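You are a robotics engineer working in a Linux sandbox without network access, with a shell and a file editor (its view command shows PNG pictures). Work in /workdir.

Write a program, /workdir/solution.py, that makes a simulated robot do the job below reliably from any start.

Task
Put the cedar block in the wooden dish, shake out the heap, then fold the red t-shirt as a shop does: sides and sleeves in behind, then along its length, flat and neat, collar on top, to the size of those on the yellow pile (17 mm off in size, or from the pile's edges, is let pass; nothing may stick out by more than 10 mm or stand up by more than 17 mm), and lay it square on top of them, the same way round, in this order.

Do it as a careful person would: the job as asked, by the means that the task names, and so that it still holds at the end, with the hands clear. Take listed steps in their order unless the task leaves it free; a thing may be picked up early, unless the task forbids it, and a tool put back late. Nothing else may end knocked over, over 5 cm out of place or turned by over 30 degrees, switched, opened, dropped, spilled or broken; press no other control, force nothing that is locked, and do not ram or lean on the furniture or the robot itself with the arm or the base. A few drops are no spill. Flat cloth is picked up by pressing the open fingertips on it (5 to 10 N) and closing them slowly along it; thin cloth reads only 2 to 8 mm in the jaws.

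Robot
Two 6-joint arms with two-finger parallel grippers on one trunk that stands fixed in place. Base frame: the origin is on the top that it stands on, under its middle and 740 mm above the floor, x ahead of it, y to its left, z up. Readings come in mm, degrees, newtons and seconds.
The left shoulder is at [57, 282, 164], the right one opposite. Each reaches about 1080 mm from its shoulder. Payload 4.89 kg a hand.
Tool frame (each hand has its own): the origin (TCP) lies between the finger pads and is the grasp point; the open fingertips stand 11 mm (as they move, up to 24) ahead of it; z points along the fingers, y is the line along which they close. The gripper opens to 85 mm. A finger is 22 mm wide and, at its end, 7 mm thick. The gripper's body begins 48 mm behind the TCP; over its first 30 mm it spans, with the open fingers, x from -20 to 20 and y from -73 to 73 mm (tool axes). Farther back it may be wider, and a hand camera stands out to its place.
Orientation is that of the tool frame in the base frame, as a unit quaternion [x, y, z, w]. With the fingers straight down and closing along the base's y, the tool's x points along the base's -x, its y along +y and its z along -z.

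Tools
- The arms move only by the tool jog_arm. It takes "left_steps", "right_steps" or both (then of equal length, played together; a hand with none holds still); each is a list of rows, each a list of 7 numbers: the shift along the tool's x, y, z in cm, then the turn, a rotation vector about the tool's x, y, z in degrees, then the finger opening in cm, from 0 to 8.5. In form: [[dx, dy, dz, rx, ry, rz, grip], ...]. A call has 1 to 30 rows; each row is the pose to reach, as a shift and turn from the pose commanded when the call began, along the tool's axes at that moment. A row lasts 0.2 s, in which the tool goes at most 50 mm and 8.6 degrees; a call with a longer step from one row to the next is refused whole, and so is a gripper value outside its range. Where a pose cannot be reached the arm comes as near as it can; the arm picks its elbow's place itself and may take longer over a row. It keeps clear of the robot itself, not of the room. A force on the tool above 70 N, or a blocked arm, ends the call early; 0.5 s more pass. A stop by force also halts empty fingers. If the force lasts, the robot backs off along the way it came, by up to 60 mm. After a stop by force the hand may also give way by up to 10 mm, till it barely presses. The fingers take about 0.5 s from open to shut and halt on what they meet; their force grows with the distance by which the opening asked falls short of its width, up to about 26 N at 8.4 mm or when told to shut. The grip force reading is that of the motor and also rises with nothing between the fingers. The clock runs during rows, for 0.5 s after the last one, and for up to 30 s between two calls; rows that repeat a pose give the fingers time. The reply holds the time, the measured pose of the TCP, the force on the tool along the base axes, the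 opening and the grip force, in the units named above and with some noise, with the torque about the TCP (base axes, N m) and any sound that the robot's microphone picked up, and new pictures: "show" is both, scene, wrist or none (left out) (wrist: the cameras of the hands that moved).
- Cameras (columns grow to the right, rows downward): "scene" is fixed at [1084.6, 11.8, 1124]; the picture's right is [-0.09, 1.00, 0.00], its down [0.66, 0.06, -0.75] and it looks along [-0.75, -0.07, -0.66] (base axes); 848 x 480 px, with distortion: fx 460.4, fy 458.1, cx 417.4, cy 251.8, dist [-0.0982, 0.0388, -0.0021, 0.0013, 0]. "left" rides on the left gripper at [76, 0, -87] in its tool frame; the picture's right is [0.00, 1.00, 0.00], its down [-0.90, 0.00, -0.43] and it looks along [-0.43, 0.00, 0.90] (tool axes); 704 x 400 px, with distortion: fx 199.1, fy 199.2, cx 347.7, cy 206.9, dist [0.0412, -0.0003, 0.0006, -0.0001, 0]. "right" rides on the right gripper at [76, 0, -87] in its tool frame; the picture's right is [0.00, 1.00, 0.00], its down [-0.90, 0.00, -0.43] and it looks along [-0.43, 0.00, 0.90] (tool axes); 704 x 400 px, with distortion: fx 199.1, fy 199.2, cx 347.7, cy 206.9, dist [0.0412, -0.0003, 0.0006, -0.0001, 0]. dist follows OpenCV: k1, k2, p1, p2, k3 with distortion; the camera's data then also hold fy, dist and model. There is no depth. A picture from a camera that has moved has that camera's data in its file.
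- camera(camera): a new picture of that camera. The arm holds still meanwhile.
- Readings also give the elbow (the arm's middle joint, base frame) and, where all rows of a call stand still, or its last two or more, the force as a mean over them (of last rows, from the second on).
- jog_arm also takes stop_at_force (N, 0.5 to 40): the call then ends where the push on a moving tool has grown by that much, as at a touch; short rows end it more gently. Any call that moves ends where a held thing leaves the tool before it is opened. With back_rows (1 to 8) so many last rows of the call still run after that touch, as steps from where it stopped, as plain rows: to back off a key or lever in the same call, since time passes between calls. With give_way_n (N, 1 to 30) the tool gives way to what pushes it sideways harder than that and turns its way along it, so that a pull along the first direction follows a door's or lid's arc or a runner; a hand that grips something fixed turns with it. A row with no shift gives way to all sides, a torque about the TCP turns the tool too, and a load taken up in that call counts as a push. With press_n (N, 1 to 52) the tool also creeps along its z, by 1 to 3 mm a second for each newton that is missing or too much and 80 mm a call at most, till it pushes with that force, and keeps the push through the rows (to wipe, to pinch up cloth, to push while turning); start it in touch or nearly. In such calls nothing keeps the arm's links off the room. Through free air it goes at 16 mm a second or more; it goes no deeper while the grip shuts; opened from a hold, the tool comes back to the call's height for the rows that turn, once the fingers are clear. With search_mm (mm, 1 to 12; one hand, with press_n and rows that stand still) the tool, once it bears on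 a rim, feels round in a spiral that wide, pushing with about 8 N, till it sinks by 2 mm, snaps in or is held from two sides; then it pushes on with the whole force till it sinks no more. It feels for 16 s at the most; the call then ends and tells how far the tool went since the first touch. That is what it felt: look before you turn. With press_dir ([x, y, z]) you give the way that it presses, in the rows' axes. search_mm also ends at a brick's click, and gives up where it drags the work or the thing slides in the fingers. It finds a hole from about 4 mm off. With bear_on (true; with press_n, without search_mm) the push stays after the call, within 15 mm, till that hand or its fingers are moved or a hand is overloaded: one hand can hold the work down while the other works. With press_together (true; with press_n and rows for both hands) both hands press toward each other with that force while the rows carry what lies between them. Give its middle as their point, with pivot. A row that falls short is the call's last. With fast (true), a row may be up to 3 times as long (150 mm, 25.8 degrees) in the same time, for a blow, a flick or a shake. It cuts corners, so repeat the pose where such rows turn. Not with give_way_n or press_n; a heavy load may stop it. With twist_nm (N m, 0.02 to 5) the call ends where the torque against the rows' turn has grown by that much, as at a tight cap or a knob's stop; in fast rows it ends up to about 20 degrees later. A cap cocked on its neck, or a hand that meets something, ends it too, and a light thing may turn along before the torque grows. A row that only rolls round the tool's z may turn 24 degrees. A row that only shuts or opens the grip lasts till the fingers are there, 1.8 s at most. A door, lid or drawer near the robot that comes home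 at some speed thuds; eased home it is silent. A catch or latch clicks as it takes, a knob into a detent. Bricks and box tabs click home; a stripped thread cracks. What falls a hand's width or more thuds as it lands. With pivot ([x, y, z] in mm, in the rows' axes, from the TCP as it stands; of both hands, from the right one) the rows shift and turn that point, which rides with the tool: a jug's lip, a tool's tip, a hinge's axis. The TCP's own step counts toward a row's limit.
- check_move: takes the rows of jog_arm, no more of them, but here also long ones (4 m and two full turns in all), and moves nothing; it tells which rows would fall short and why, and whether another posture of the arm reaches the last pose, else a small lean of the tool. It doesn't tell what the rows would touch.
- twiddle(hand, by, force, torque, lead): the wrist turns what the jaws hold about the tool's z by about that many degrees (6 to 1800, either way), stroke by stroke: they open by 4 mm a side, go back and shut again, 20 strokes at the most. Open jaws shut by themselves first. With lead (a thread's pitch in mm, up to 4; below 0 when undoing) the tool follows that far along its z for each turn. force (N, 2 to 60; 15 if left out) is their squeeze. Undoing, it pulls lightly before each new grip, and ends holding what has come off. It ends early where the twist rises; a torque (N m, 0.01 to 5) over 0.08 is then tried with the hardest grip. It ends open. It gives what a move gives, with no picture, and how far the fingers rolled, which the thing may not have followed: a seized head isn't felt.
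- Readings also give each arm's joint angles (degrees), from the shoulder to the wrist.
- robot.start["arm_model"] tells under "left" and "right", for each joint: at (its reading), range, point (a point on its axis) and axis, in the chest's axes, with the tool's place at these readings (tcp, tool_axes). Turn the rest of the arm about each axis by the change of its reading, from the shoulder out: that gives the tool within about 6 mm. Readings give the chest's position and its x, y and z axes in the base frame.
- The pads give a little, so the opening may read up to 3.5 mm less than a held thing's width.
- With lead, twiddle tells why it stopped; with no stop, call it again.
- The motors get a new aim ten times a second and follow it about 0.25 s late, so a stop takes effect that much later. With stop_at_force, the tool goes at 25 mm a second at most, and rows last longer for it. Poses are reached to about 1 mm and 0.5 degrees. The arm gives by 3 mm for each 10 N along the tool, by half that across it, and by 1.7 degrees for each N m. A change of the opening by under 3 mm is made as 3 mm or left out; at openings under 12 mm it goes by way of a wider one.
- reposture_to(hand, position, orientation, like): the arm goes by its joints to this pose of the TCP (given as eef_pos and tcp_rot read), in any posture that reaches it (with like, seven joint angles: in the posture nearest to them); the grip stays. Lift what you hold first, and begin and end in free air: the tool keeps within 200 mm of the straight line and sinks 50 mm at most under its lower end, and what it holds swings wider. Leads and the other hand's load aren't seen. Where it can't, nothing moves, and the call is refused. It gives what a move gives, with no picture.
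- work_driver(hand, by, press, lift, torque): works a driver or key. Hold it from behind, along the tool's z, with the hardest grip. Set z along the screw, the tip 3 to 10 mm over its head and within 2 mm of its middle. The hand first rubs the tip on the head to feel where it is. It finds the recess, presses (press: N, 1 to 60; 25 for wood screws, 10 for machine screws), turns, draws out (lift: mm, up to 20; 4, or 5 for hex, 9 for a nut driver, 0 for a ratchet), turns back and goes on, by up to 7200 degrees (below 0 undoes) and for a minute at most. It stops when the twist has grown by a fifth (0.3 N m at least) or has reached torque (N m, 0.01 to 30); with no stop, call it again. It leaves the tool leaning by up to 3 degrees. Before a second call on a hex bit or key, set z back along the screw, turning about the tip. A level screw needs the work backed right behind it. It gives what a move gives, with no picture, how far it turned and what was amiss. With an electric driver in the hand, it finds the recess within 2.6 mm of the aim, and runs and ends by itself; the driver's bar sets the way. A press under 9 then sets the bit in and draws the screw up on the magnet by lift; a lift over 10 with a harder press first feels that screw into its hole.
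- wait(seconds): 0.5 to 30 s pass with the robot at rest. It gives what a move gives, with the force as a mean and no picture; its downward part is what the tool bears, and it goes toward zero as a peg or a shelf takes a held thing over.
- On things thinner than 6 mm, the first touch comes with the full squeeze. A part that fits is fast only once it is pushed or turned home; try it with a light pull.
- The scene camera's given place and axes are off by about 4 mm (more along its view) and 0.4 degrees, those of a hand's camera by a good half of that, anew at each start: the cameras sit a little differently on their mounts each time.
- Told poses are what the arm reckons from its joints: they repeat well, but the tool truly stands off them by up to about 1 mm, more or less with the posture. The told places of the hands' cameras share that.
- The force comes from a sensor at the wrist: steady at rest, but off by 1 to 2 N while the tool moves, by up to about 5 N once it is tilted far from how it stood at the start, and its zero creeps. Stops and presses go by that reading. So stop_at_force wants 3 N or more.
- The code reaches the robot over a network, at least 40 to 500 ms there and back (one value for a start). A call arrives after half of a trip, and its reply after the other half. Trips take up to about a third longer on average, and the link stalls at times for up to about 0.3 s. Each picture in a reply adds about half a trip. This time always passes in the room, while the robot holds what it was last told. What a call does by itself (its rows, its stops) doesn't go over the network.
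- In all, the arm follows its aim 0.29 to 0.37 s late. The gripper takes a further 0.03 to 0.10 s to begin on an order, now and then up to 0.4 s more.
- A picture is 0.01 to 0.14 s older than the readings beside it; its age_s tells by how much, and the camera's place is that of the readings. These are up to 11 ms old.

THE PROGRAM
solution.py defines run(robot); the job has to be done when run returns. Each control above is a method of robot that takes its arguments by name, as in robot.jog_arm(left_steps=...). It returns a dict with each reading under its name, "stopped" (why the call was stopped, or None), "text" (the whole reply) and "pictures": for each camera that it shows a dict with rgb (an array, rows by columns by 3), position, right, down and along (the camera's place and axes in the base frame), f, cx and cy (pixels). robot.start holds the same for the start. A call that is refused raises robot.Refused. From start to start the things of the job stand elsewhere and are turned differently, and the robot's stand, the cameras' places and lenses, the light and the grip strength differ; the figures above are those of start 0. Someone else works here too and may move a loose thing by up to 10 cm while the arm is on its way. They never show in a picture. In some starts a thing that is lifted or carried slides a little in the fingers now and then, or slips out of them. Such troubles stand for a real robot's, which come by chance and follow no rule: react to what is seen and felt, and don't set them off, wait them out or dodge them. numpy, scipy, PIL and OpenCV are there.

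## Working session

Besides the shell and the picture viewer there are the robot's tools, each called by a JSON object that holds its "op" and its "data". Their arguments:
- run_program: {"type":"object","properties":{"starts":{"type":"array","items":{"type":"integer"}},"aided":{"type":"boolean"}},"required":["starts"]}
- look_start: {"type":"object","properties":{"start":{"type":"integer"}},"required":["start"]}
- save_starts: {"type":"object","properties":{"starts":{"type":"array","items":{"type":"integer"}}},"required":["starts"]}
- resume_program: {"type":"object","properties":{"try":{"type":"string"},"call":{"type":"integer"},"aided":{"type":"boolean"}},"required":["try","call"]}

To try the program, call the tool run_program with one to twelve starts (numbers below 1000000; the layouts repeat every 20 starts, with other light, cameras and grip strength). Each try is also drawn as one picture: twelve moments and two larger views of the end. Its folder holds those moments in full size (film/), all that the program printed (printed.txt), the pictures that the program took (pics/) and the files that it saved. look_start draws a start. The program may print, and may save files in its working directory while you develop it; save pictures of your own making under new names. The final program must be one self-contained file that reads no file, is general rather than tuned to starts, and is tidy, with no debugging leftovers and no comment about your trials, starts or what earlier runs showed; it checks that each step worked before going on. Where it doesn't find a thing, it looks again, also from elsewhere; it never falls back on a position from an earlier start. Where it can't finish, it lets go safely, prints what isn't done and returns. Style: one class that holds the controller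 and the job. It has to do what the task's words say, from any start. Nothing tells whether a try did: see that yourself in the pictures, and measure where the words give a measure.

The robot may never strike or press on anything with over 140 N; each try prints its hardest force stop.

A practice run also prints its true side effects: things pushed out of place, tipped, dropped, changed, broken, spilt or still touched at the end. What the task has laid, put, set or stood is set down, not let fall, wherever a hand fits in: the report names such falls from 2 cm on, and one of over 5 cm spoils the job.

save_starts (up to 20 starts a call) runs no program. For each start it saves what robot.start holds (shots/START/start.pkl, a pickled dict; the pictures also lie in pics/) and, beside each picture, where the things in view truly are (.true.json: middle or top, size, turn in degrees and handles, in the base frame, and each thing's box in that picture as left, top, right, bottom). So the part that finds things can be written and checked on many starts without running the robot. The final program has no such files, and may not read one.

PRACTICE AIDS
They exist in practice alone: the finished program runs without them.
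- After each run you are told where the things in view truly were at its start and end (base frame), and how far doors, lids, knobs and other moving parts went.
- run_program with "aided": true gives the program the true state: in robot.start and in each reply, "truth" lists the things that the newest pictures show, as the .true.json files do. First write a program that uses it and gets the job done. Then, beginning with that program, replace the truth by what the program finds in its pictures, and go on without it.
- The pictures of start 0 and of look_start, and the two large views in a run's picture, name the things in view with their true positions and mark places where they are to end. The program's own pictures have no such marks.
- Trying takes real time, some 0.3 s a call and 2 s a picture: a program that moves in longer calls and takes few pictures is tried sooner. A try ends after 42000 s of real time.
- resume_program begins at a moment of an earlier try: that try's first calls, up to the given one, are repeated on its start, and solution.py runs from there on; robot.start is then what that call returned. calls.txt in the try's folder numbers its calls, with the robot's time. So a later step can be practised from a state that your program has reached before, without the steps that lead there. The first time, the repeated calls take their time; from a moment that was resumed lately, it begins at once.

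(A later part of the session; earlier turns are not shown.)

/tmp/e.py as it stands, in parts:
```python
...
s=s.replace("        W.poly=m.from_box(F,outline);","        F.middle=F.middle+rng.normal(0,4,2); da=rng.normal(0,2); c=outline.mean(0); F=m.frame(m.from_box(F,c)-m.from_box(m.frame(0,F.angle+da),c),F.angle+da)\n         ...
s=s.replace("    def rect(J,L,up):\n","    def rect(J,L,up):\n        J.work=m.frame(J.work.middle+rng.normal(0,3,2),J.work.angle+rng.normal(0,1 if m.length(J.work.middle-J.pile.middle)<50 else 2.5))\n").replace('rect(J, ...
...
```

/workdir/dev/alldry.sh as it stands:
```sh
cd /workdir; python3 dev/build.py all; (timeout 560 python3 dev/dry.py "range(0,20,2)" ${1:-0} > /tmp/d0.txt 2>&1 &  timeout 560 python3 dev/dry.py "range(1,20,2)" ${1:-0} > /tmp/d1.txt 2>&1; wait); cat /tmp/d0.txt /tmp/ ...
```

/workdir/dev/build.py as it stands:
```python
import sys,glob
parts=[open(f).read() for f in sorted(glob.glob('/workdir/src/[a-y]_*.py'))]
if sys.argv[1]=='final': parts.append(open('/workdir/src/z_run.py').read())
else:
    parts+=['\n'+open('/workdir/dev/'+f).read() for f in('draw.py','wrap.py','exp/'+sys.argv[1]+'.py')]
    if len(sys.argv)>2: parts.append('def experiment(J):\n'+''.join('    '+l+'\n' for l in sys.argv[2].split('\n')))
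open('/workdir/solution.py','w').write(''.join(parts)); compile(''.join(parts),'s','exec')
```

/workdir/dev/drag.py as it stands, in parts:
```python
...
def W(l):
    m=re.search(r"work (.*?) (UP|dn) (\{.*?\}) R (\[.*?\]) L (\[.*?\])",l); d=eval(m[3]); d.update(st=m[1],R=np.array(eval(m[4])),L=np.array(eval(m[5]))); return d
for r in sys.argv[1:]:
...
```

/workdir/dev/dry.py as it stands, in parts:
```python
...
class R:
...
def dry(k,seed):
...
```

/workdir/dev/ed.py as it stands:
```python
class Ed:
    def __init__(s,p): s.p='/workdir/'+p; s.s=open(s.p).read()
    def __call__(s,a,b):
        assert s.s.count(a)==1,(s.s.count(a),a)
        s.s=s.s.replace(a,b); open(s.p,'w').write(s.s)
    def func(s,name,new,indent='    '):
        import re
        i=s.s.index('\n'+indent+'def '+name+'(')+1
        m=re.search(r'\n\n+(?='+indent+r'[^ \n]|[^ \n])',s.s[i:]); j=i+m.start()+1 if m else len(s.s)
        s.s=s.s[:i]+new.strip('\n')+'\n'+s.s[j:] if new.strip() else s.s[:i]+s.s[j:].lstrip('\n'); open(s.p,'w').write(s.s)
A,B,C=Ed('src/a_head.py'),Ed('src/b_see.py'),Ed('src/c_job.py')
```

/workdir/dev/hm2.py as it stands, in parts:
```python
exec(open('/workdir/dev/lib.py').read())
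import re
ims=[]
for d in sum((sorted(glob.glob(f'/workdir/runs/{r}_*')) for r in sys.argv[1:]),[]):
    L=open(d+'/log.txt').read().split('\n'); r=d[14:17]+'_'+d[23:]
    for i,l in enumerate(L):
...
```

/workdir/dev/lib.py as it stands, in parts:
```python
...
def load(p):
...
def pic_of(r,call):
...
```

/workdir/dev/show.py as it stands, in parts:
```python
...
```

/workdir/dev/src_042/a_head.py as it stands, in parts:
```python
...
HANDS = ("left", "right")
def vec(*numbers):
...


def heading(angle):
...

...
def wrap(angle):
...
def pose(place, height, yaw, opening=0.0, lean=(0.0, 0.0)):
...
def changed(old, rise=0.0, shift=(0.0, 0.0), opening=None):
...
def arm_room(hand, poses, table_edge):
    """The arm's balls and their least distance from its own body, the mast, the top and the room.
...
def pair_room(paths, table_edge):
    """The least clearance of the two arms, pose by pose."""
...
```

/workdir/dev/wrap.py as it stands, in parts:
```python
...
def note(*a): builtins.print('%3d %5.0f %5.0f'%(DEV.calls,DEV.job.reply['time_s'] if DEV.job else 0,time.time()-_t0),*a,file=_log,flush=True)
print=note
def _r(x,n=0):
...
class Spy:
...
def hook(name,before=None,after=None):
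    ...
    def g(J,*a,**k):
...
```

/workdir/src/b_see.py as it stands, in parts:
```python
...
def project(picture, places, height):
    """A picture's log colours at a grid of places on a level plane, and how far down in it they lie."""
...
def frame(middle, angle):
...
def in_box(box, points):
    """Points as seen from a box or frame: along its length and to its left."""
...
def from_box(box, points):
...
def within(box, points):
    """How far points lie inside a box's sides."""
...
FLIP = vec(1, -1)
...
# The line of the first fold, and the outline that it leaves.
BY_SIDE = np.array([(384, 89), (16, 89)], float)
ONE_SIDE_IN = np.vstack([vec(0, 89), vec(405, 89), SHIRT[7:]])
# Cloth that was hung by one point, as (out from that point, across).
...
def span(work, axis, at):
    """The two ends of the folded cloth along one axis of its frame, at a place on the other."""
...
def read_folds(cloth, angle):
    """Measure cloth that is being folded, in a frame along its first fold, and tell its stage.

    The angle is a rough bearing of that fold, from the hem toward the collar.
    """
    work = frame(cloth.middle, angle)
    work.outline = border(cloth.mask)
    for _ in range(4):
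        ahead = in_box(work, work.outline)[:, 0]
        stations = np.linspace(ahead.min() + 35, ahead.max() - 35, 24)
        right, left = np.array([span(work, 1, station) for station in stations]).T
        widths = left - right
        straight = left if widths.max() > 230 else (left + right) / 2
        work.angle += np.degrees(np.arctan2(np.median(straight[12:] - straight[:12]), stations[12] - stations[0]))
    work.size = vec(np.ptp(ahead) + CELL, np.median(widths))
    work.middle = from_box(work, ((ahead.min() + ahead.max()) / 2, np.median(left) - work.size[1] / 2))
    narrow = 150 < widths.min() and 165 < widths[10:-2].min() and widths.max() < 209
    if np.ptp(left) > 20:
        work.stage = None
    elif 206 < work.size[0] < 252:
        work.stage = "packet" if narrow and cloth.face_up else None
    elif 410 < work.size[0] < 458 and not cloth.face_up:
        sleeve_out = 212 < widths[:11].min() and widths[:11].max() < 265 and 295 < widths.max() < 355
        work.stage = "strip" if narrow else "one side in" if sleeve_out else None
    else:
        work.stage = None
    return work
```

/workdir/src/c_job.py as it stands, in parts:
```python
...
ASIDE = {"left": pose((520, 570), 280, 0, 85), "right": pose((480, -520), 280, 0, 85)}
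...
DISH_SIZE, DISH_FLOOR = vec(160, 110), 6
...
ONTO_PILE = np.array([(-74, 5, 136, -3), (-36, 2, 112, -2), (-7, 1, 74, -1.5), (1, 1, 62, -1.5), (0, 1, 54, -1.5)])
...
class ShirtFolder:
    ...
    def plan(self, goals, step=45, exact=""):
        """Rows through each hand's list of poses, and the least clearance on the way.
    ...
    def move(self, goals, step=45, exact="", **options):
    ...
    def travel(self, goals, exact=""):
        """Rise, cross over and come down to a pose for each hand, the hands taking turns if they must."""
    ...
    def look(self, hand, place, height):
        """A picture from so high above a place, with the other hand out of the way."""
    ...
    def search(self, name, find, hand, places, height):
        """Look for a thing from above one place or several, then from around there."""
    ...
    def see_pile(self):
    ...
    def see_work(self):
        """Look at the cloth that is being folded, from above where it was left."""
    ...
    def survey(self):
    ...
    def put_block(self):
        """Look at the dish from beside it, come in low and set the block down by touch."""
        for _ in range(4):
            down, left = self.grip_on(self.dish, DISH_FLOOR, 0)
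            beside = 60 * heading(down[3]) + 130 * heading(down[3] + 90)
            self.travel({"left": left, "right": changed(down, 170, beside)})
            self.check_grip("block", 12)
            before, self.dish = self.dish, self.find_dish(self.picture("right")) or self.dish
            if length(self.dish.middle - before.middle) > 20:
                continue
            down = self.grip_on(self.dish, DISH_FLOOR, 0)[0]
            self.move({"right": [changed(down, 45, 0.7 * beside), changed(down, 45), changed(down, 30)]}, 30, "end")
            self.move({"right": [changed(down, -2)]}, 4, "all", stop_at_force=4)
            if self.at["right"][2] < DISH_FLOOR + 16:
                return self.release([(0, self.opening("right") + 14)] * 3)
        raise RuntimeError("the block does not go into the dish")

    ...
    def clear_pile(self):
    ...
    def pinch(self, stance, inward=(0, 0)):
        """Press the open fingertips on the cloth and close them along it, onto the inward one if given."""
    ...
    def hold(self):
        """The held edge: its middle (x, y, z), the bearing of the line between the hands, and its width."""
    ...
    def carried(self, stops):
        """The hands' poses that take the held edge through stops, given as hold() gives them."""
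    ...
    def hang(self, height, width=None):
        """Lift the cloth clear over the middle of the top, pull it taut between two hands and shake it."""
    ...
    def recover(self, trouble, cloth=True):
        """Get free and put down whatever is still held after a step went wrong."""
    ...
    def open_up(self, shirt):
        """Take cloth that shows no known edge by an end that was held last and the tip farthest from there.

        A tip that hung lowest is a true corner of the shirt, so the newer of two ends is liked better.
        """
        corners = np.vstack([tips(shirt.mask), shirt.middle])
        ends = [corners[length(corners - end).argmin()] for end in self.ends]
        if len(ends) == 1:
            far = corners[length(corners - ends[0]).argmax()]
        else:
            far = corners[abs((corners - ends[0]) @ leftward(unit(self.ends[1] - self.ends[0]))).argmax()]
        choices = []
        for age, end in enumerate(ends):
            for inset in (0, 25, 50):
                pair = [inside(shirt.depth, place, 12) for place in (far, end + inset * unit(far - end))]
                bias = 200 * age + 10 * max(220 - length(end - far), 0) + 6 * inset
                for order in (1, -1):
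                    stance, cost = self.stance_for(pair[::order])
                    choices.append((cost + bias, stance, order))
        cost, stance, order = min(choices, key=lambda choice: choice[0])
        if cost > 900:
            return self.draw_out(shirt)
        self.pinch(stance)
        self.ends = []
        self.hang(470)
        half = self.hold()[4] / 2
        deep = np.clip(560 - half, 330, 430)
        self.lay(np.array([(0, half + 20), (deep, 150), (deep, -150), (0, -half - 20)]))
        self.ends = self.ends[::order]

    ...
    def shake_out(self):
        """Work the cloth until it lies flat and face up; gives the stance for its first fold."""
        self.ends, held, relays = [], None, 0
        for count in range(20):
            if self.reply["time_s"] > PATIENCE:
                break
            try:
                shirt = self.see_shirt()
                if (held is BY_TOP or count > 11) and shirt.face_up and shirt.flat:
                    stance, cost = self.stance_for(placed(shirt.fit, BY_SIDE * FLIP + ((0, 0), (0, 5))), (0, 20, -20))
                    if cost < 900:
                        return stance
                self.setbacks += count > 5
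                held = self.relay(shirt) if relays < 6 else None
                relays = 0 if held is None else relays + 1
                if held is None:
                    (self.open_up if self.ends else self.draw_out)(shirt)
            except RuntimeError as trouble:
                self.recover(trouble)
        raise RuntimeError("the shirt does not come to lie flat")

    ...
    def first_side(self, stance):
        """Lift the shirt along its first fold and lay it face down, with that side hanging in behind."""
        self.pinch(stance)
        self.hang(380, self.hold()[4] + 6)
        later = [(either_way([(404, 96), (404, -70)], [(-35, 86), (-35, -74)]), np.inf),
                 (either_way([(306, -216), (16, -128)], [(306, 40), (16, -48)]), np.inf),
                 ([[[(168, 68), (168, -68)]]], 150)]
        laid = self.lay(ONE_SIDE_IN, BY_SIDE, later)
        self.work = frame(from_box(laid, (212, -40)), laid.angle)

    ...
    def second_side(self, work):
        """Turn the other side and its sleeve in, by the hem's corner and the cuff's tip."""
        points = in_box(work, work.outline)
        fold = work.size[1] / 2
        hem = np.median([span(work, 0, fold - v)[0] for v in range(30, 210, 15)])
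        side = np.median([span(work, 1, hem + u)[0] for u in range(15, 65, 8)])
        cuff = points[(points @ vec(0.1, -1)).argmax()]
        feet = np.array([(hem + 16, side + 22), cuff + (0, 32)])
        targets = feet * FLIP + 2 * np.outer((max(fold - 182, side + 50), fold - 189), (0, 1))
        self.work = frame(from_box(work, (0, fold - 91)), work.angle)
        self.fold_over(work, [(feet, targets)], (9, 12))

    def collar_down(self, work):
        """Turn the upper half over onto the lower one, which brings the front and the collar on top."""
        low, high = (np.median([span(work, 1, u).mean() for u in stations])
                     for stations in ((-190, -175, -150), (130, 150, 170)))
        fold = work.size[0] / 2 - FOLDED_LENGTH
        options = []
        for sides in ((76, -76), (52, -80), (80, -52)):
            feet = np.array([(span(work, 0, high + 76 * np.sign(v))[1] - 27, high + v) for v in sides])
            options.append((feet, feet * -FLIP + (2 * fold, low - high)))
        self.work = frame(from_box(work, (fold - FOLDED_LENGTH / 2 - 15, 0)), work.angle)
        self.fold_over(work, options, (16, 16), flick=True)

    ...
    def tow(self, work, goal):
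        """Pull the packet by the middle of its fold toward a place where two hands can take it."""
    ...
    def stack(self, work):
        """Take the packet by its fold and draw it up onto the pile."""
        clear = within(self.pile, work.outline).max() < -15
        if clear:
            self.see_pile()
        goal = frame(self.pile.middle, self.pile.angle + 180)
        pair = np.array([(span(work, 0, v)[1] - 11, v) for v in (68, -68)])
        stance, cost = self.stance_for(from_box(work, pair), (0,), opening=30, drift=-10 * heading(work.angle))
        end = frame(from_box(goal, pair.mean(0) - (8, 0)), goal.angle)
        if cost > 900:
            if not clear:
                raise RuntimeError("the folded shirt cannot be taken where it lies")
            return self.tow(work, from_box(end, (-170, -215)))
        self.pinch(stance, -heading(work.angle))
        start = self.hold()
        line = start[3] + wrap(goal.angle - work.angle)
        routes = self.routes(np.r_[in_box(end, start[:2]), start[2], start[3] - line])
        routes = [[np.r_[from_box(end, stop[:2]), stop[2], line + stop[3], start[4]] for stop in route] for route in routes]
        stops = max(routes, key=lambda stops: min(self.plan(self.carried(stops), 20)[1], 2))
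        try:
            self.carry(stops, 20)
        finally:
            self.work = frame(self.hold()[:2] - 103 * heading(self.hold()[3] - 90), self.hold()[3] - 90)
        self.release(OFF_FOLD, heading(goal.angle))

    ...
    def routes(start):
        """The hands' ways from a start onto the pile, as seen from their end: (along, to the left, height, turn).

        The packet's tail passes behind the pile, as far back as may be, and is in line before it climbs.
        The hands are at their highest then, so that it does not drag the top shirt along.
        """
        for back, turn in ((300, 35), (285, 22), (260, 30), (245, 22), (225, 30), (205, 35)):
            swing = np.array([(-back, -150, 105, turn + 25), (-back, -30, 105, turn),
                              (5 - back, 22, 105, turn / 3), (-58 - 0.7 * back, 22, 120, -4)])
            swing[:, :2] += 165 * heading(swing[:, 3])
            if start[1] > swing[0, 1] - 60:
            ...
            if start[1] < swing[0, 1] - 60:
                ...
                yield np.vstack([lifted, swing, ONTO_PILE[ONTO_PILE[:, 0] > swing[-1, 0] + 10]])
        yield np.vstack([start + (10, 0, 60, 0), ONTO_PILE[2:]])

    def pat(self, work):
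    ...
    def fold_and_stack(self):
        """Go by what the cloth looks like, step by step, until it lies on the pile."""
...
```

View /workdir/pics/o.png

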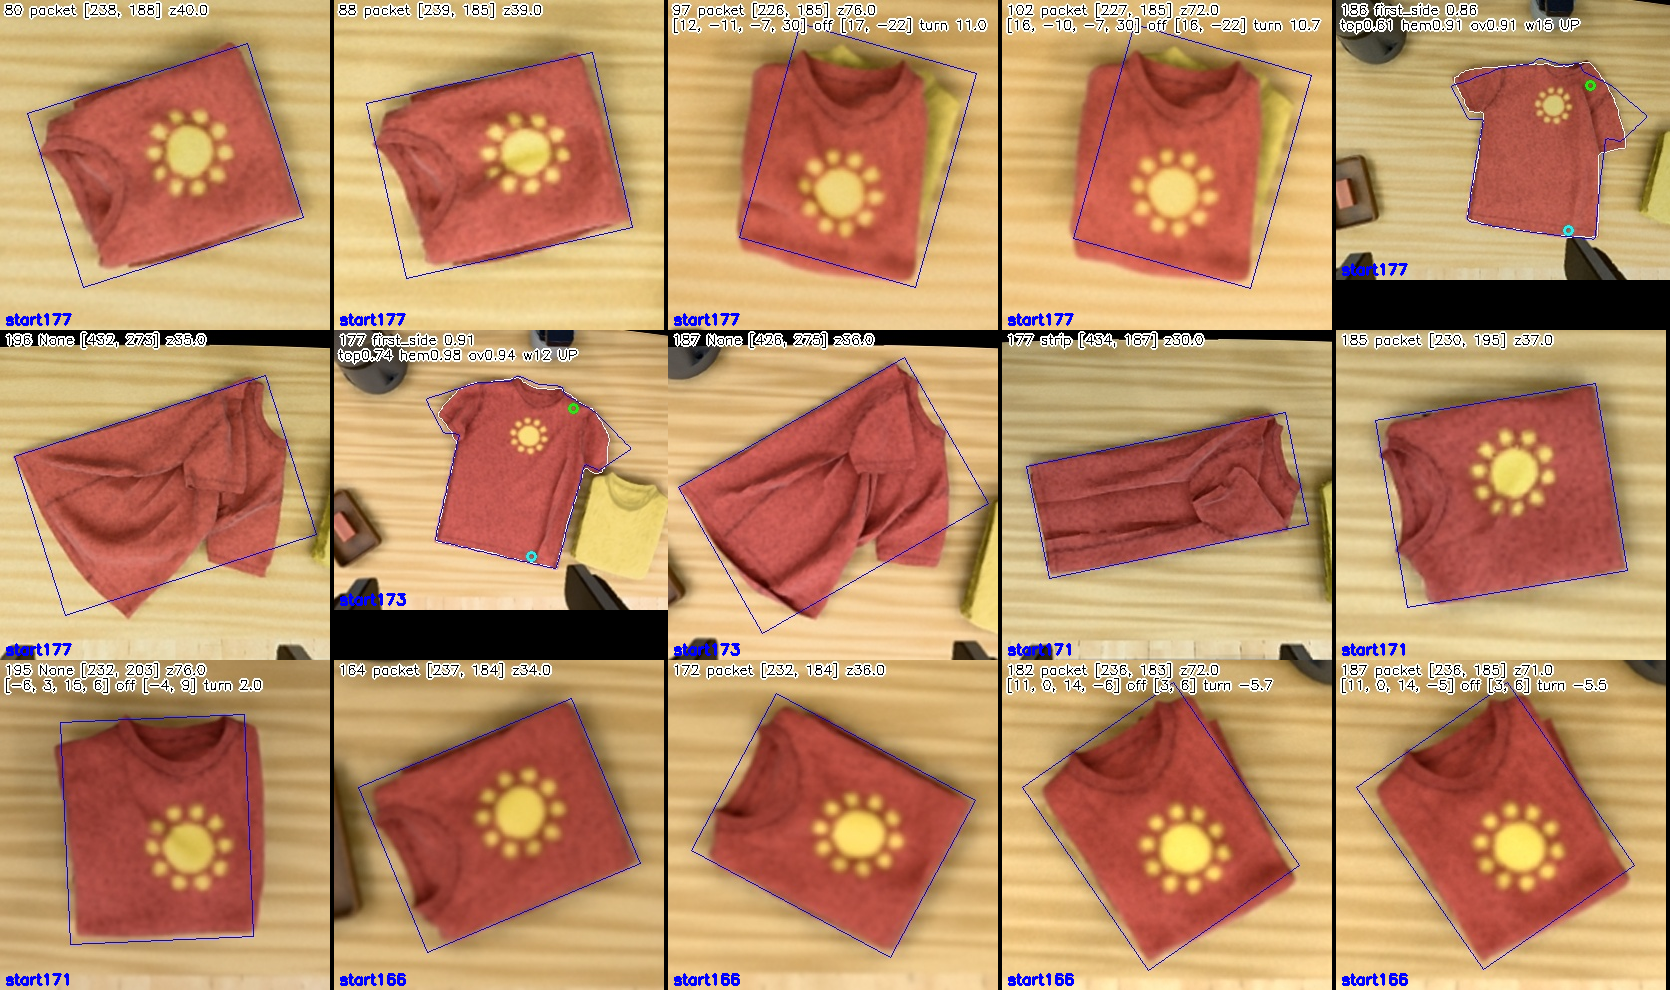

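```bash
cd /workdir && cat > dev/peek.py <<'E'
exec(open('/workdir/dev/lib.py').read())
import re
ims=[]
for d in sum((sorted(glob.glob(f'/workdir/runs/{r}_*')) for r in sys.argv[1:]),[]):
    L=open(d+'/log.txt').read().split('\n'); r=d[14:17]+'_'+d[23:]
    W=[l for l in L if ' work ' in l]
    for l,n in zip(W,W[1:]+['']):
      if 'ONPILE' in l and 'ONPILE' not in n:
        c=int(l.split()[0]); m=re.search(r"(\{.*?\}) R (\[.*?\]) L (\[.*?\])",l); w=eval(m[1]); wd=np.array(eval(m[3]))-eval(m[2])
        box=SimpleNamespace(middle=vec(*w['middle']),angle=w['angle'])
        places=from_box(box,np.stack(np.meshgrid(np.arange(-130,130,.8),np.arange(-115,115,.8)),-1))
        t=np.clip(np.exp(project(pic_of(r,c),places,56)[0])-6,0,255)[...,::-1].astype(np.uint8).copy()
        cv2.putText(t,'%s:%d %d'%(r,c,wd[:4].max()-wd[-2:].mean()),(2,12),0,.45,(0,0,0),1); cv2.line(t,(5,270),(5,282),(255,0,0),2); ims.append(t); print(r,c,wd)
ims+=[ims[0]*0]*(-len(ims)%5)
cv2.imwrite('/workdir/pics/o.png',np.vstack([np.hstack(ims[i:i+5]) for i in range(0,len(ims),5)]))
E
python3 dev/peek.py 043
cat > /tmp/t3.py <<'E'
exec(open('/workdir/dev/lib.py').read())
class Rb: pass
r=Rb(); r.start=pickle.load(open('/workdir/shots/17/start.pkl','rb')); J=ShirtFolder(r); J.edge=624
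J.at={'left':vec(216,67,0,17,-11,-3,0),'right':vec(346,106,0,197,11,3,0)}; J.holding=HANDS
end=frame(vec(499,271),344.1); start=J.hold(); line=77.5
for route in J.routes(np.r_[in_box(end, start[:2]), start[2], start[3] - line]):
    stops=[np.r_[from_box(end, stop[:2]), stop[2], line + stop[3], start[4]] for stop in route]
    p,room=J.plan(J.carried(stops),20); rr=pair_room(p,624); j=rr.argmin()
    print(np.round(stops)[:,:4].astype(int).tolist(),round(room,1),j,len(rr),[p[h][j,:6].round() for h in HANDS],[arm_room(h,p[h][[j]],624)[1].round() for h in HANDS])
E
python3 /tmp/t3.py; grep -H ' route ' runs/043_*/log.txt | cut -c15-250
```

```text
043_154 126 [184 190 191 191 191 193 193 191]
043_160 116 [190 189 188 186 189 189 192 190]
043_160 221 [192 195 200 197 195 190 189 188]
043_162 101 [193 207 207 205 200 195 191 187]
043_162 201 [182 188 186 193 192 192 190 184]
043_164 115 [188 188 191 191 191 188 188 192]
043_164 207 [184 180 182 184 184 186 186 184]
043_166 187 [185 194 190 186 183 181 179 176]
043_168 140 [187 195 196 196 199 198 198 191]
043_170 211 [187 197 199 198 195 196 196 192]
043_171 195 [211 209 206 202 202 197 195 191]
043_173 114 [192 195 193 192 191 191 191 188]
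043_176 196 [156 184 184 180 182 180 178 174]
043_177 102 [175 185 185 187 187 185 185 185]
043_178 152 [191 189 190 189 188 187 186 186]
[[282, 131, 45, 185], [284, 196, 85, 169], [288, 324, 105, 138], [358, 378, 105, 112], [386, 361, 105, 89], [402, 309, 120, 74], [429, 296, 136, 74], [465, 283, 112, 76], [493, 274, 74, 76], [500, 272, 62, 76], [499, 272, 54, 76]] -14.0 6 54 [array([215., 118.,  39.,   7.,  20.,  24.]), array([349., 134.,  39., 187.,   8.,   0.])] [array([-14.]), array([124.])]
[[291, 130, 45, 181], [304, 194, 85, 159], [325, 290, 105, 124], [381, 338, 105, 100], [399, 344, 105, 85], [413, 307, 120, 74], [429, 296, 136, 74], [465, 283, 112, 76], [493, 274, 74, 76], [500, 272, 62, 76], [499, 272, 54, 76]] -5.6 6 48 [array([222., 121.,  39.,   3.,  20.,  21.]), array([357., 129.,  39., 183.,   8.,   0.])] [array([-6.]), array([126.])]
[[292, 130, 45, 184], [308, 193, 85, 165], [336, 302, 105, 132], [401, 354, 105, 108], [424, 345, 105, 88], [429, 302, 120, 74], [465, 283, 112, 76], [493, 274, 74, 76], [500, 272, 62, 76], [499, 272, 54, 76]] -10.1 5 48 [array([222., 111.,  34.,   7.,  16.,  24.]), array([356., 127.,  34., 187.,   8.,   0.])] [array([-10.]), array([126.])]
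[[299, 128, 45, 181], [324, 188, 85, 159], [364, 279, 105, 124], [419, 327, 105, 100], [437, 333, 105, 85], [439, 299, 120, 74], [465, 283, 112, 76], [493, 274, 74, 76], [500, 272, 62, 76], [499, 272, 54, 76]] -3.3 5 45 [array([227., 112.,  34.,   5.,  16.,  22.]), array([361., 123.,  34., 185.,   8.,   0.])] [array([-3.]), array([128.])]
[[299, 128, 45, 184], [324, 188, 85, 165], [370, 292, 105, 132], [434, 344, 105, 108], [458, 335, 105, 88], [453, 295, 120, 74], [465, 283, 112, 76], [493, 274, 74, 76], [500, 272, 62, 76], [499, 272, 54, 76]] -3.6 5 46 [array([227., 109.,  34.,   7.,  16.,  24.]), array([361., 126.,  34., 187.,   8.,   0.])] [array([-4.]), array([127.])]
[[300, 127, 45, 185], [327, 186, 85, 169], [379, 298, 105, 138], [450, 352, 105, 112], [477, 335, 105, 89], [466, 291, 120, 74], [493, 274, 74, 76], [500, 272, 62, 76], [499, 272, 54, 76]] -1.0 5 45 [array([228., 108.,  34.,   8.,  16.,  24.]), array([362., 127.,  34., 188.,   8.,   0.])] [array([-1.]), array([127.])]
[[291, 84, 60, 197], [493, 274, 74, 76], [500, 272, 62, 76], [499, 272, 54, 76]] 13.5 15 29 [array([364., 246.,  68., -52., -22., -16.]), array([448., 139.,  68., 128.,   0.,   0.])] [array([13.]), array([134.])]
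154/log.txt:116   373  3985 route [311, -132, 0, 195, 136] [[302, -88, 45, 188], [289, -25, 85, 177], [231, 255, 105, 130], [279, 311, 105, 105], [296, 320, 105, 90], [315, 285, 120, 79], [333, 277, 136, 80], [371, 269, 112, 81], [399, 
160/log.txt:106   321  3270 route [371, -129, 0, 193, 136] [[368, -84, 45, 187], [364, -19, 85, 179], [344, 276, 105, 144], [407, 339, 105, 119], [437, 325, 105, 95], [460, 276, 120, 80], [488, 266, 136, 81], [525, 257, 112, 82], [554, 
160/log.txt:211   677  6015 route [371, -131, 0, 191, 136] [[368, -86, 45, 186], [364, -21, 85, 177], [347, 279, 105, 138], [410, 341, 105, 113], [440, 327, 105, 90], [462, 278, 120, 74], [490, 268, 136, 75], [527, 259, 112, 76], [556, 
162/log.txt: 91   282  2756 route [391, -13, 0, 173, 136] [[389, 32, 45, 166], [386, 97, 85, 155], [381, 196, 105, 139], [419, 259, 105, 114], [434, 271, 105, 99], [459, 239, 120, 88], [478, 234, 136, 89], [516, 233, 112, 90], [545, 233
162/log.txt:191   599  5402 route [389, -17, 0, 176, 137] [[378, 27, 45, 172], [362, 90, 85, 167], [330, 220, 105, 157], [381, 293, 105, 132], [413, 284, 105, 108], [444, 240, 120, 93], [473, 235, 136, 94], [511, 233, 112, 95], [540, 23
164/log.txt:105   327  3481 route [378, -189, 0, 185, 136] [[369, -145, 45, 181], [355, -81, 85, 176], [294, 206, 105, 151], [347, 278, 105, 126], [378, 268, 105, 103], [408, 223, 120, 87], [437, 218, 136, 88], [475, 215, 112, 89], [504
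164/log.txt:197   633  5970 route [372, -202, 0, 186, 136] [[364, -157, 45, 182], [353, -93, 85, 177], [300, 210, 105, 151], [354, 280, 105, 126], [385, 271, 105, 103], [414, 225, 120, 87], [443, 219, 136, 88], [481, 215, 112, 89], [510
166/log.txt:177   644  6454 route [360, -31, 0, 152, 136] [[329, 1, 45, 158], [284, 48, 85, 167], [201, 134, 105, 185], [203, 223, 105, 160], [234, 234, 105, 136], [284, 214, 120, 121], [312, 226, 136, 122], [345, 245, 112, 123], [369, 
168/log.txt:130   392  3940 route [276, 51, 0, 189, 136] [[288, 94, 45, 176], [305, 157, 85, 156], [337, 277, 105, 119], [419, 313, 105, 94], [441, 290, 105, 71], [445, 236, 120, 55], [468, 217, 136, 56], [500, 195, 112, 57], [524, 180,
170/log.txt:201   726  6949 route [274, -101, 0, 197, 136] [[275, -56, 45, 192], [276, 9, 85, 186], [282, 280, 105, 159], [297, 351, 105, 134], [307, 368, 105, 119], [330, 342, 120, 108], [360, 344, 112, 110], [387, 354, 74, 111], [394,
171/log.txt:190   652  6107 route [404, -151, 0, 190, 136] [[395, -106, 45, 186], [382, -43, 85, 180], [325, 242, 105, 153], [375, 316, 105, 128], [407, 308, 105, 104], [439, 264, 120, 89], [468, 260, 136, 90], [506, 259, 112, 91], [535
173/log.txt:104   291  3005 route [312, -54, 0, 181, 136] [[315, -9, 45, 172], [318, 56, 85, 158], [325, 177, 105, 133], [396, 231, 105, 108], [424, 213, 105, 85], [439, 161, 120, 69], [466, 147, 136, 70], [501, 133, 112, 71], [529, 124
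176/log.txt:186   571  5198 route [345, 44, 0, 186, 136] [[335, 88, 45, 179], [322, 152, 85, 170], [294, 279, 105, 151], [347, 351, 105, 126], [378, 341, 105, 103], [408, 296, 120, 87], [438, 291, 136, 88], [476, 288, 112, 89], [505, 28
177/log.txt: 93   259  2608 route [281, 86, 0, 197, 136] [[291, 84, 60, 197], [492, 274, 74, 76], [500, 272, 62, 76], [499, 272, 54, 76]]
178/log.txt:142   441  4594 route [370, -142, 0, 191, 136] [[365, -97, 45, 189], [358, -32, 85, 187], [329, 242, 105, 178], [343, 329, 105, 153], [375, 336, 105, 130], [422, 309, 120, 114], [451, 318, 136, 115], [486, 332, 112, 116], [5
```

View /workdir/pics/o.png

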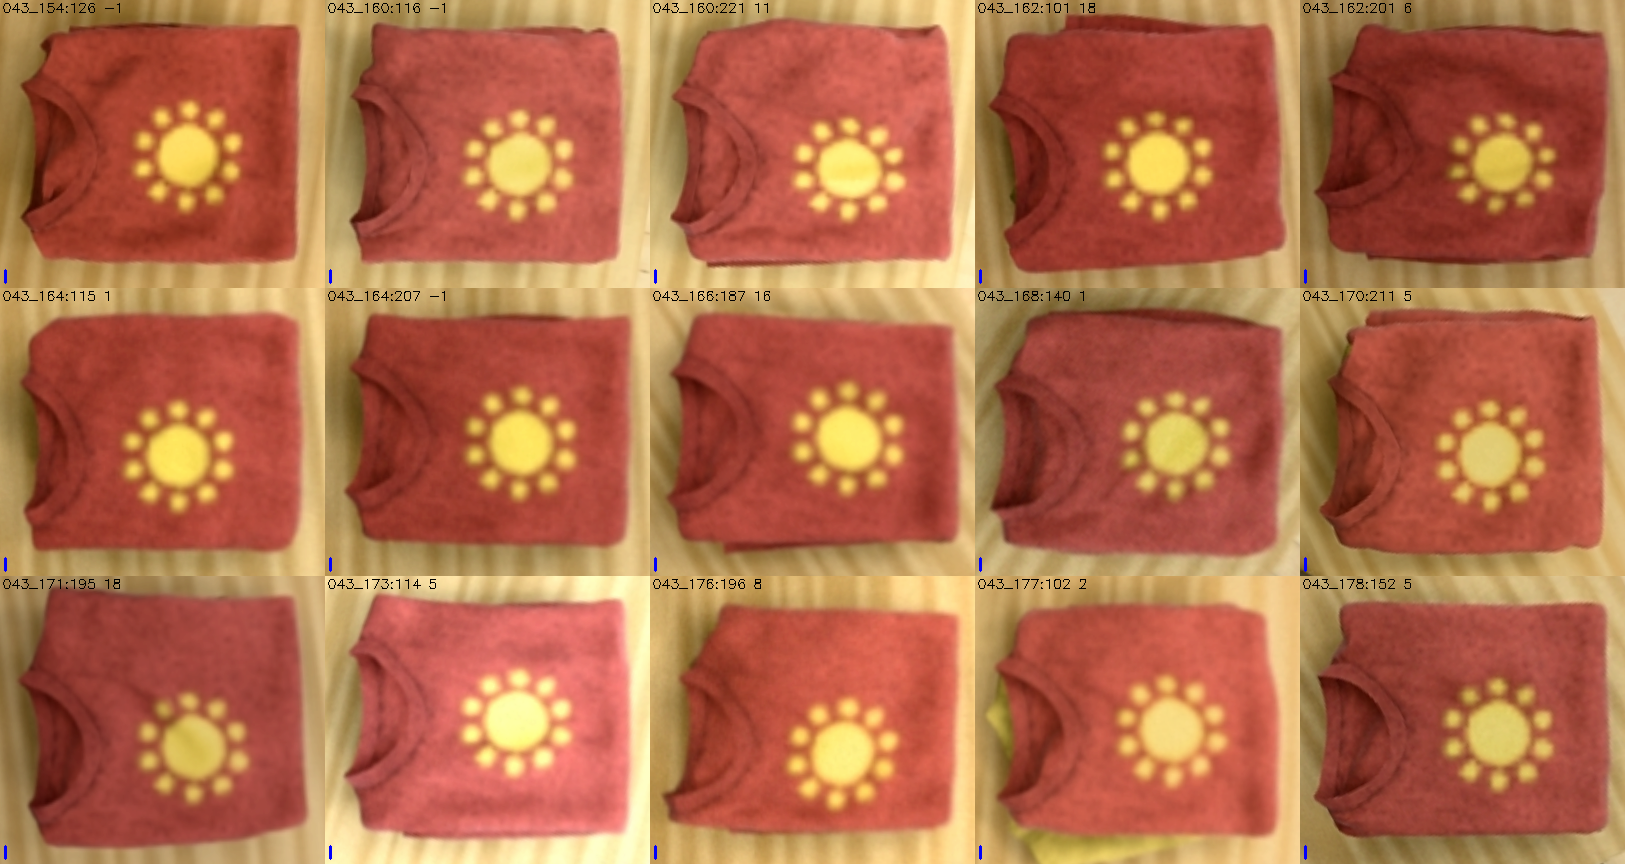

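```bash
cd /workdir && cp -r src dev/src_043 && python3 - <<'E'
exec(open('/workdir/dev/ed.py').read())
C('(max(fold - 182, side + 50), fold - 189)','(max(fold - 175, side + 50), fold - 190)')
C('feet * -FLIP + (2 * fold, low - high)','feet * -FLIP + (2 * fold, low - high - 2)')
C('< DISH_FLOOR + 16','< DISH_FLOOR + 20')
C('self.tow(work, from_box(end, (-170, -215)))','self.tow(work, np.maximum(from_box(end, (-170, -215)), (320, -np.inf)))')
C('''        routes = self.routes(np.r_[in_box(end, start[:2]), start[2], start[3] - line])
''','''        first = np.r_[in_box(end, start[:2]), start[2], start[3] - line]
        routes = list(self.routes(first)) or [np.vstack([first + (10, 0, 60, 0), ONTO_PILE[2:]])]
''')
C('''        yield np.vstack([start + (10, 0, 60, 0), ONTO_PILE[2:]])
''','')
B('150 < widths.min() and 165 < widths[10:-2].min()','140 < widths.min() and 165 < widths[10:-2].min()')
B('BY_SIDE = np.array([(384, 89), (16, 89)], float)','BY_SIDE = np.array([(383, 96), (16, 96)], float)')
B('vec(0, 89), vec(405, 89)','vec(0, 96), vec(404, 96)')
B('widths[:11].max() < 265','widths[:11].max() < 269')
C('BY_SIDE * FLIP + ((0, 0), (0, 5))), (0, 20, -20))','BY_SIDE * FLIP + ((0, 0), (0, 9))), (0, 20, -20))')
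C('''        self.pinch(stance)
        self.hang(380''','''        self.pinch({hand: changed(goal, -1) for hand, goal in stance.items()})
        self.hang(380''')
C('[(404, 96), (404, -70)], [(-35, 86), (-35, -74)]','[(404, 101), (404, -65)], [(-35, 92), (-35, -68)]')
C('[(306, 40), (16, -48)]','[(306, 50), (16, -34)]')
C('[(168, 68), (168, -68)]','[(168, 76), (168, -60)]')
E
sed -i 's/for n in(.collar_down.,.tow.,.stack.): m.hook(n,after=lambda J,r,\*a:rect(J,226,1))/m.hook("stack",after=lambda J,r,w:m.length(J.work.middle-J.pile.middle)<50 and setattr(J.work,"middle",m.from_box(J.work,(7,0))))\n    &/' dev/dry.py
cat > dev/exp/flat.py <<'E'
class Stop(Exception): pass
def _time(J):
    if J.reply['time_s']>470: raise Stop('time')
hook('see_shirt',before=_time)
def stereo(J,name,hand,w,floor,h,half):
    mid=w.middle if floor else from_box(w,(80,0))
    pics=[J.look(hand,mid+s,h) for s in((-70,-55),(-70,55),(-10,0))]
    places=from_box(w,np.stack(np.meshgrid(np.arange(-half,half,1.5),np.arange(-105,105,1.5)),-1)); H=floor+np.arange(0,44,2); ag=[]
    for z in H:
        im=np.array([project(p,places,z)[0].mean(-1) for p in pics]); g=ndimage.gaussian_filter(im,(0,.7,.7))-ndimage.gaussian_filter(im,(0,3,3)); g/=np.sqrt(ndimage.gaussian_filter(g**2,(0,3,3)))+1e-3; ag.append(ndimage.gaussian_filter(g.mean(0)**2,5))
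    Z=ndimage.median_filter(H[np.argmax(ag,0)],5)
    col=cv2.applyColorMap(np.clip((Z-floor-6*(floor>0))/30*255,0,255).astype(np.uint8),cv2.COLORMAP_JET)
    tex=np.clip(np.exp(project(pics[2],places,floor+14)[0])-6,0,255)[...,::-1].astype(np.uint8)
    z=DEV.truth['red t-shirt']['top_z']; t=cv2.resize(np.vstack([tex,col]),None,fx=1.4,fy=1.4); cv2.putText(t,'%s z%d'%(name,z),(2,12),0,.45,(0,0,0),1); cv2.imwrite('s%03d_%s.png'%(DEV.calls,name),t)
    note('STEREO',name,z,_r(np.percentile(Z[within(w,places)>22],[10,50,90,97])))
def taps(J,hand,w,uv,z,turn,opening,up=38):
    yaw=wrap(2*(w.angle+turn)+(60 if hand=='left' else -60))/2-(30 if hand=='left' else -30)
    spots=[pose(p,z,yaw,opening) for p in from_box(w,uv)]
    J.travel({**ASIDE,hand:changed(spots[0],up)})
    J.move({hand:[changed(s,r) for s in spots for r in(up,8,0,0,up)][:-1]}); f=J.reply[hand+'_ft_force']; J.move({hand:[changed(spots[-1],up)]}); note('tapforce',_r(np.array(f)))
def _strip(J,w):
    if getattr(DEV,'sdone',0): return
    DEV.sdone=1; stereo(J,'strip','right',w,0,210,228)
    if int(J.pile.middle[1]//13)%2:
        with suppress(RuntimeError):
            taps(J,'right',w,[(u,span(w,1,u)[0]+13) for u in range(-170,171,68)]+[(u,span(w,1,u)[1]-13) for u in range(170,-171,-68)],2,90,27)
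            stereo(J,'strip_pat','right',w,0,210,228)
        vars(w).update(vars(J.see_work()))
hook('collar_down',before=_strip)
def experiment(J):
    J.survey(); J.clear_pile(); J.see_pile()
    pat=J.pat; J.pat=lambda w:None
    for k in range(3):
        try: J.fold_and_stack(); break
        except RuntimeError as e: J.recover(e)
    w=J.work; S=lambda n:stereo(J,n,'left',w,42,190,126)
    S('raw'); pat(w); S('pat')
    taps(J,'left',w,[(u,span(w,1,u)[0]+15) for u in(-60,-9,42,76)]+[(u,span(w,1,u)[1]-15) for u in(76,42,-9,-60)],47,90,27,42); S('edges')
    taps(J,'left',w,[(span(w,0,v)[1]-17,v) for v in(-60,-26,26,60)],47,0,27,42); S('end')
    taps(J,'left',w,[(u,v) for u in(-45,-22,0,22) for v in(-38,-55)],48,0,27,42); S('bump'); J.see_work()
    a=pose(from_box(w,(-12,-25)),58,wrap(w.angle)-90,50); d=heading(w.angle-90)
    J.travel({'left':changed(a,35)}); J.move({'left':[changed(a,8),a,changed(a,0,4*d),changed(a,0,8*d),changed(a,0,8*d),changed(a,35,8*d)]}); S('nudge'); J.see_work()
E
sh dev/alldry.sh 4 | grep -v '\[\] \[ done'; sh dev/alldry.sh 5 | grep -v '\[\] \[ done'; python3 dev/build.py flat
```

```text
6 ok 396 12	    [oh270d Hnd SfU TnU Sfd SfU TnU] [take draw open rela rela rela rela rela rela firs seco coll stac tow stac] [[83 -85 72] [176 -213 114]] [-0.4] [ done]
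14 ok 240 5	    [oF270d TfU] [take draw open rela firs seco coll stac tow stac] [[118 -50 84] [212 -109 108]] [-0.7] [ done]
5 ok 274 6	    [oh180U HnU TnU] [take draw open rela rela firs seco coll stac tow stac] [[153 -50 90] [282 -143 102]] [-4.9] [ done]
12 ok 305 7	    [oh270U HnU SnU TnU] [take draw open rela rela rela rela firs seco coll stac] [[153 -62 90] [282 -143 102]] [-8.5] [ setback: the arms have no room for a move  done]
18 ok 276 8	    [oF270d SfU TnU] [take draw open rela rela firs seco coll stac] [[153 -62 90] [282 -120 102]] [-5.9] [ done]
```

```bash
cd /workdir && cat > /tmp/t4.py <<'E'
import sys; sys.path.insert(0,'/workdir/dev')
import dry as D
ns={}; exec(open('/workdir/dev/lib.py').read(),ns); P=ns['pic_of']('043_173',121)
D.R.camera=lambda s,camera:dict(s.st,pictures={camera:P},truth=[{'name':'red t-shirt','top_z':70.0}])
for k in (13,6,10,8): D.dry(k,1)
E
python3 /tmp/t4.py; grep -h 'STEREO\|tapf\|room' /tmp/dry13/log.txt /tmp/dry6/log.txt /tmp/dry8/log.txt| cut -c1-100; ls /tmp/dry13/
```

```text
13 ok 323 7
    ['oF270d', 'TfU'] ['take', 'draw', 'open', 'rela', 'firs', 'seco', 'coll', 'stac', 'tow', 'stac'] ['[106, -62, 72]', '[200, -225, 114]'] [] []
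6 ok 298 9
    ['oF270d', 'TfU'] ['take', 'draw', 'open', 'rela', 'rela', 'firs', 'seco', 'coll', 'stac', 'tow', 'stac'] ['[83, -85, 84]', '[176, -213, 114]'] ['-11.7'] [' setback: the arms have no room for a move']
10 ok 285 7
    ['oF270d', 'TfU'] ['take', 'draw', 'open', 'rela', 'firs', 'seco', 'coll', 'stac'] ['[83, 9, 96]', '[177, -97, 108]'] [] []
8 ok 307 7
    ['oF270d', 'TfU'] ['take', 'draw', 'open', 'rela', 'firs', 'seco', 'coll', 'stac'] ['[141, -50, 84]', '[294, -155, 96]'] [] []
 76   161     4 STEREO strip 70.0 [0, 0, 10, 28]
 81   180     5 tapforce [0, 0, 0]
 87   185     5 STEREO strip_pat 70.0 [0, 0, 10, 28]
121   249     6 STEREO raw 70.0 [42, 62, 84, 84]
130   264     6 STEREO pat 70.0 [42, 62, 84, 84]
134   279     6 tapforce [0, 0, 0]
140   284     7 STEREO edges 70.0 [42, 62, 84, 84]
143   291     7 tapforce [0, 0, 0]
149   295     7 STEREO end 70.0 [42, 62, 84, 84]
153   306     7 tapforce [0, 0, 0]
159   310     7 STEREO bump 70.0 [42, 62, 84, 84]
169   322     7 STEREO nudge 70.0 [42, 62, 84, 84]
 44    88     4   room -11.7 {'left': [[515, 405, 277, -4, 0, 0, 32], [256, -354, 22, -200, 23, -8, 
 44    88     4 setback: the arms have no room for a move
 77   166     7 STEREO strip 70.0 [0, 0, 0, 20]
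109   228     8 STEREO raw 70.0 [42, 42, 78, 84]
118   243     8 STEREO pat 70.0 [42, 42, 78, 84]
122   257     8 tapforce [0, 0, 0]
128   261     8 STEREO edges 70.0 [42, 42, 78, 84]
131   268     8 tapforce [0, 0, 0]
137   272     9 STEREO end 70.0 [42, 42, 78, 84]
141   283     9 tapforce [0, 0, 0]
147   287     9 STEREO bump 70.0 [42, 42, 78, 84]
157   297     9 STEREO nudge 70.0 [42, 42, 78, 84]
 75   156     4 STEREO strip 70.0 [0, 14, 42, 42]
 80   175     4 tapforce [0, 0, 0]
 86   179     4 STEREO strip_pat 70.0 [0, 14, 42, 42]
113   233     6 STEREO raw 70.0 [42, 70, 84, 84]
122   249     6 STEREO pat 70.0 [42, 70, 84, 84]
126   262     6 tapforce [0, 0, 0]
132   267     6 STEREO edges 70.0 [42, 70, 84, 84]
135   274     6 tapforce [0, 0, 0]
141   277     6 STEREO end 70.0 [42, 70, 84, 84]
145   289     6 tapforce [0, 0, 0]
151   292     6 STEREO bump 70.0 [42, 70, 84, 84]
161   306     7 STEREO nudge 70.0 [42, 70, 84, 84]
log.txt
s076_strip.png
s087_strip_pat.png
s121_raw.png
s130_pat.png
s140_edges.png
s149_end.png
s159_bump.png
s169_nudge.png
```

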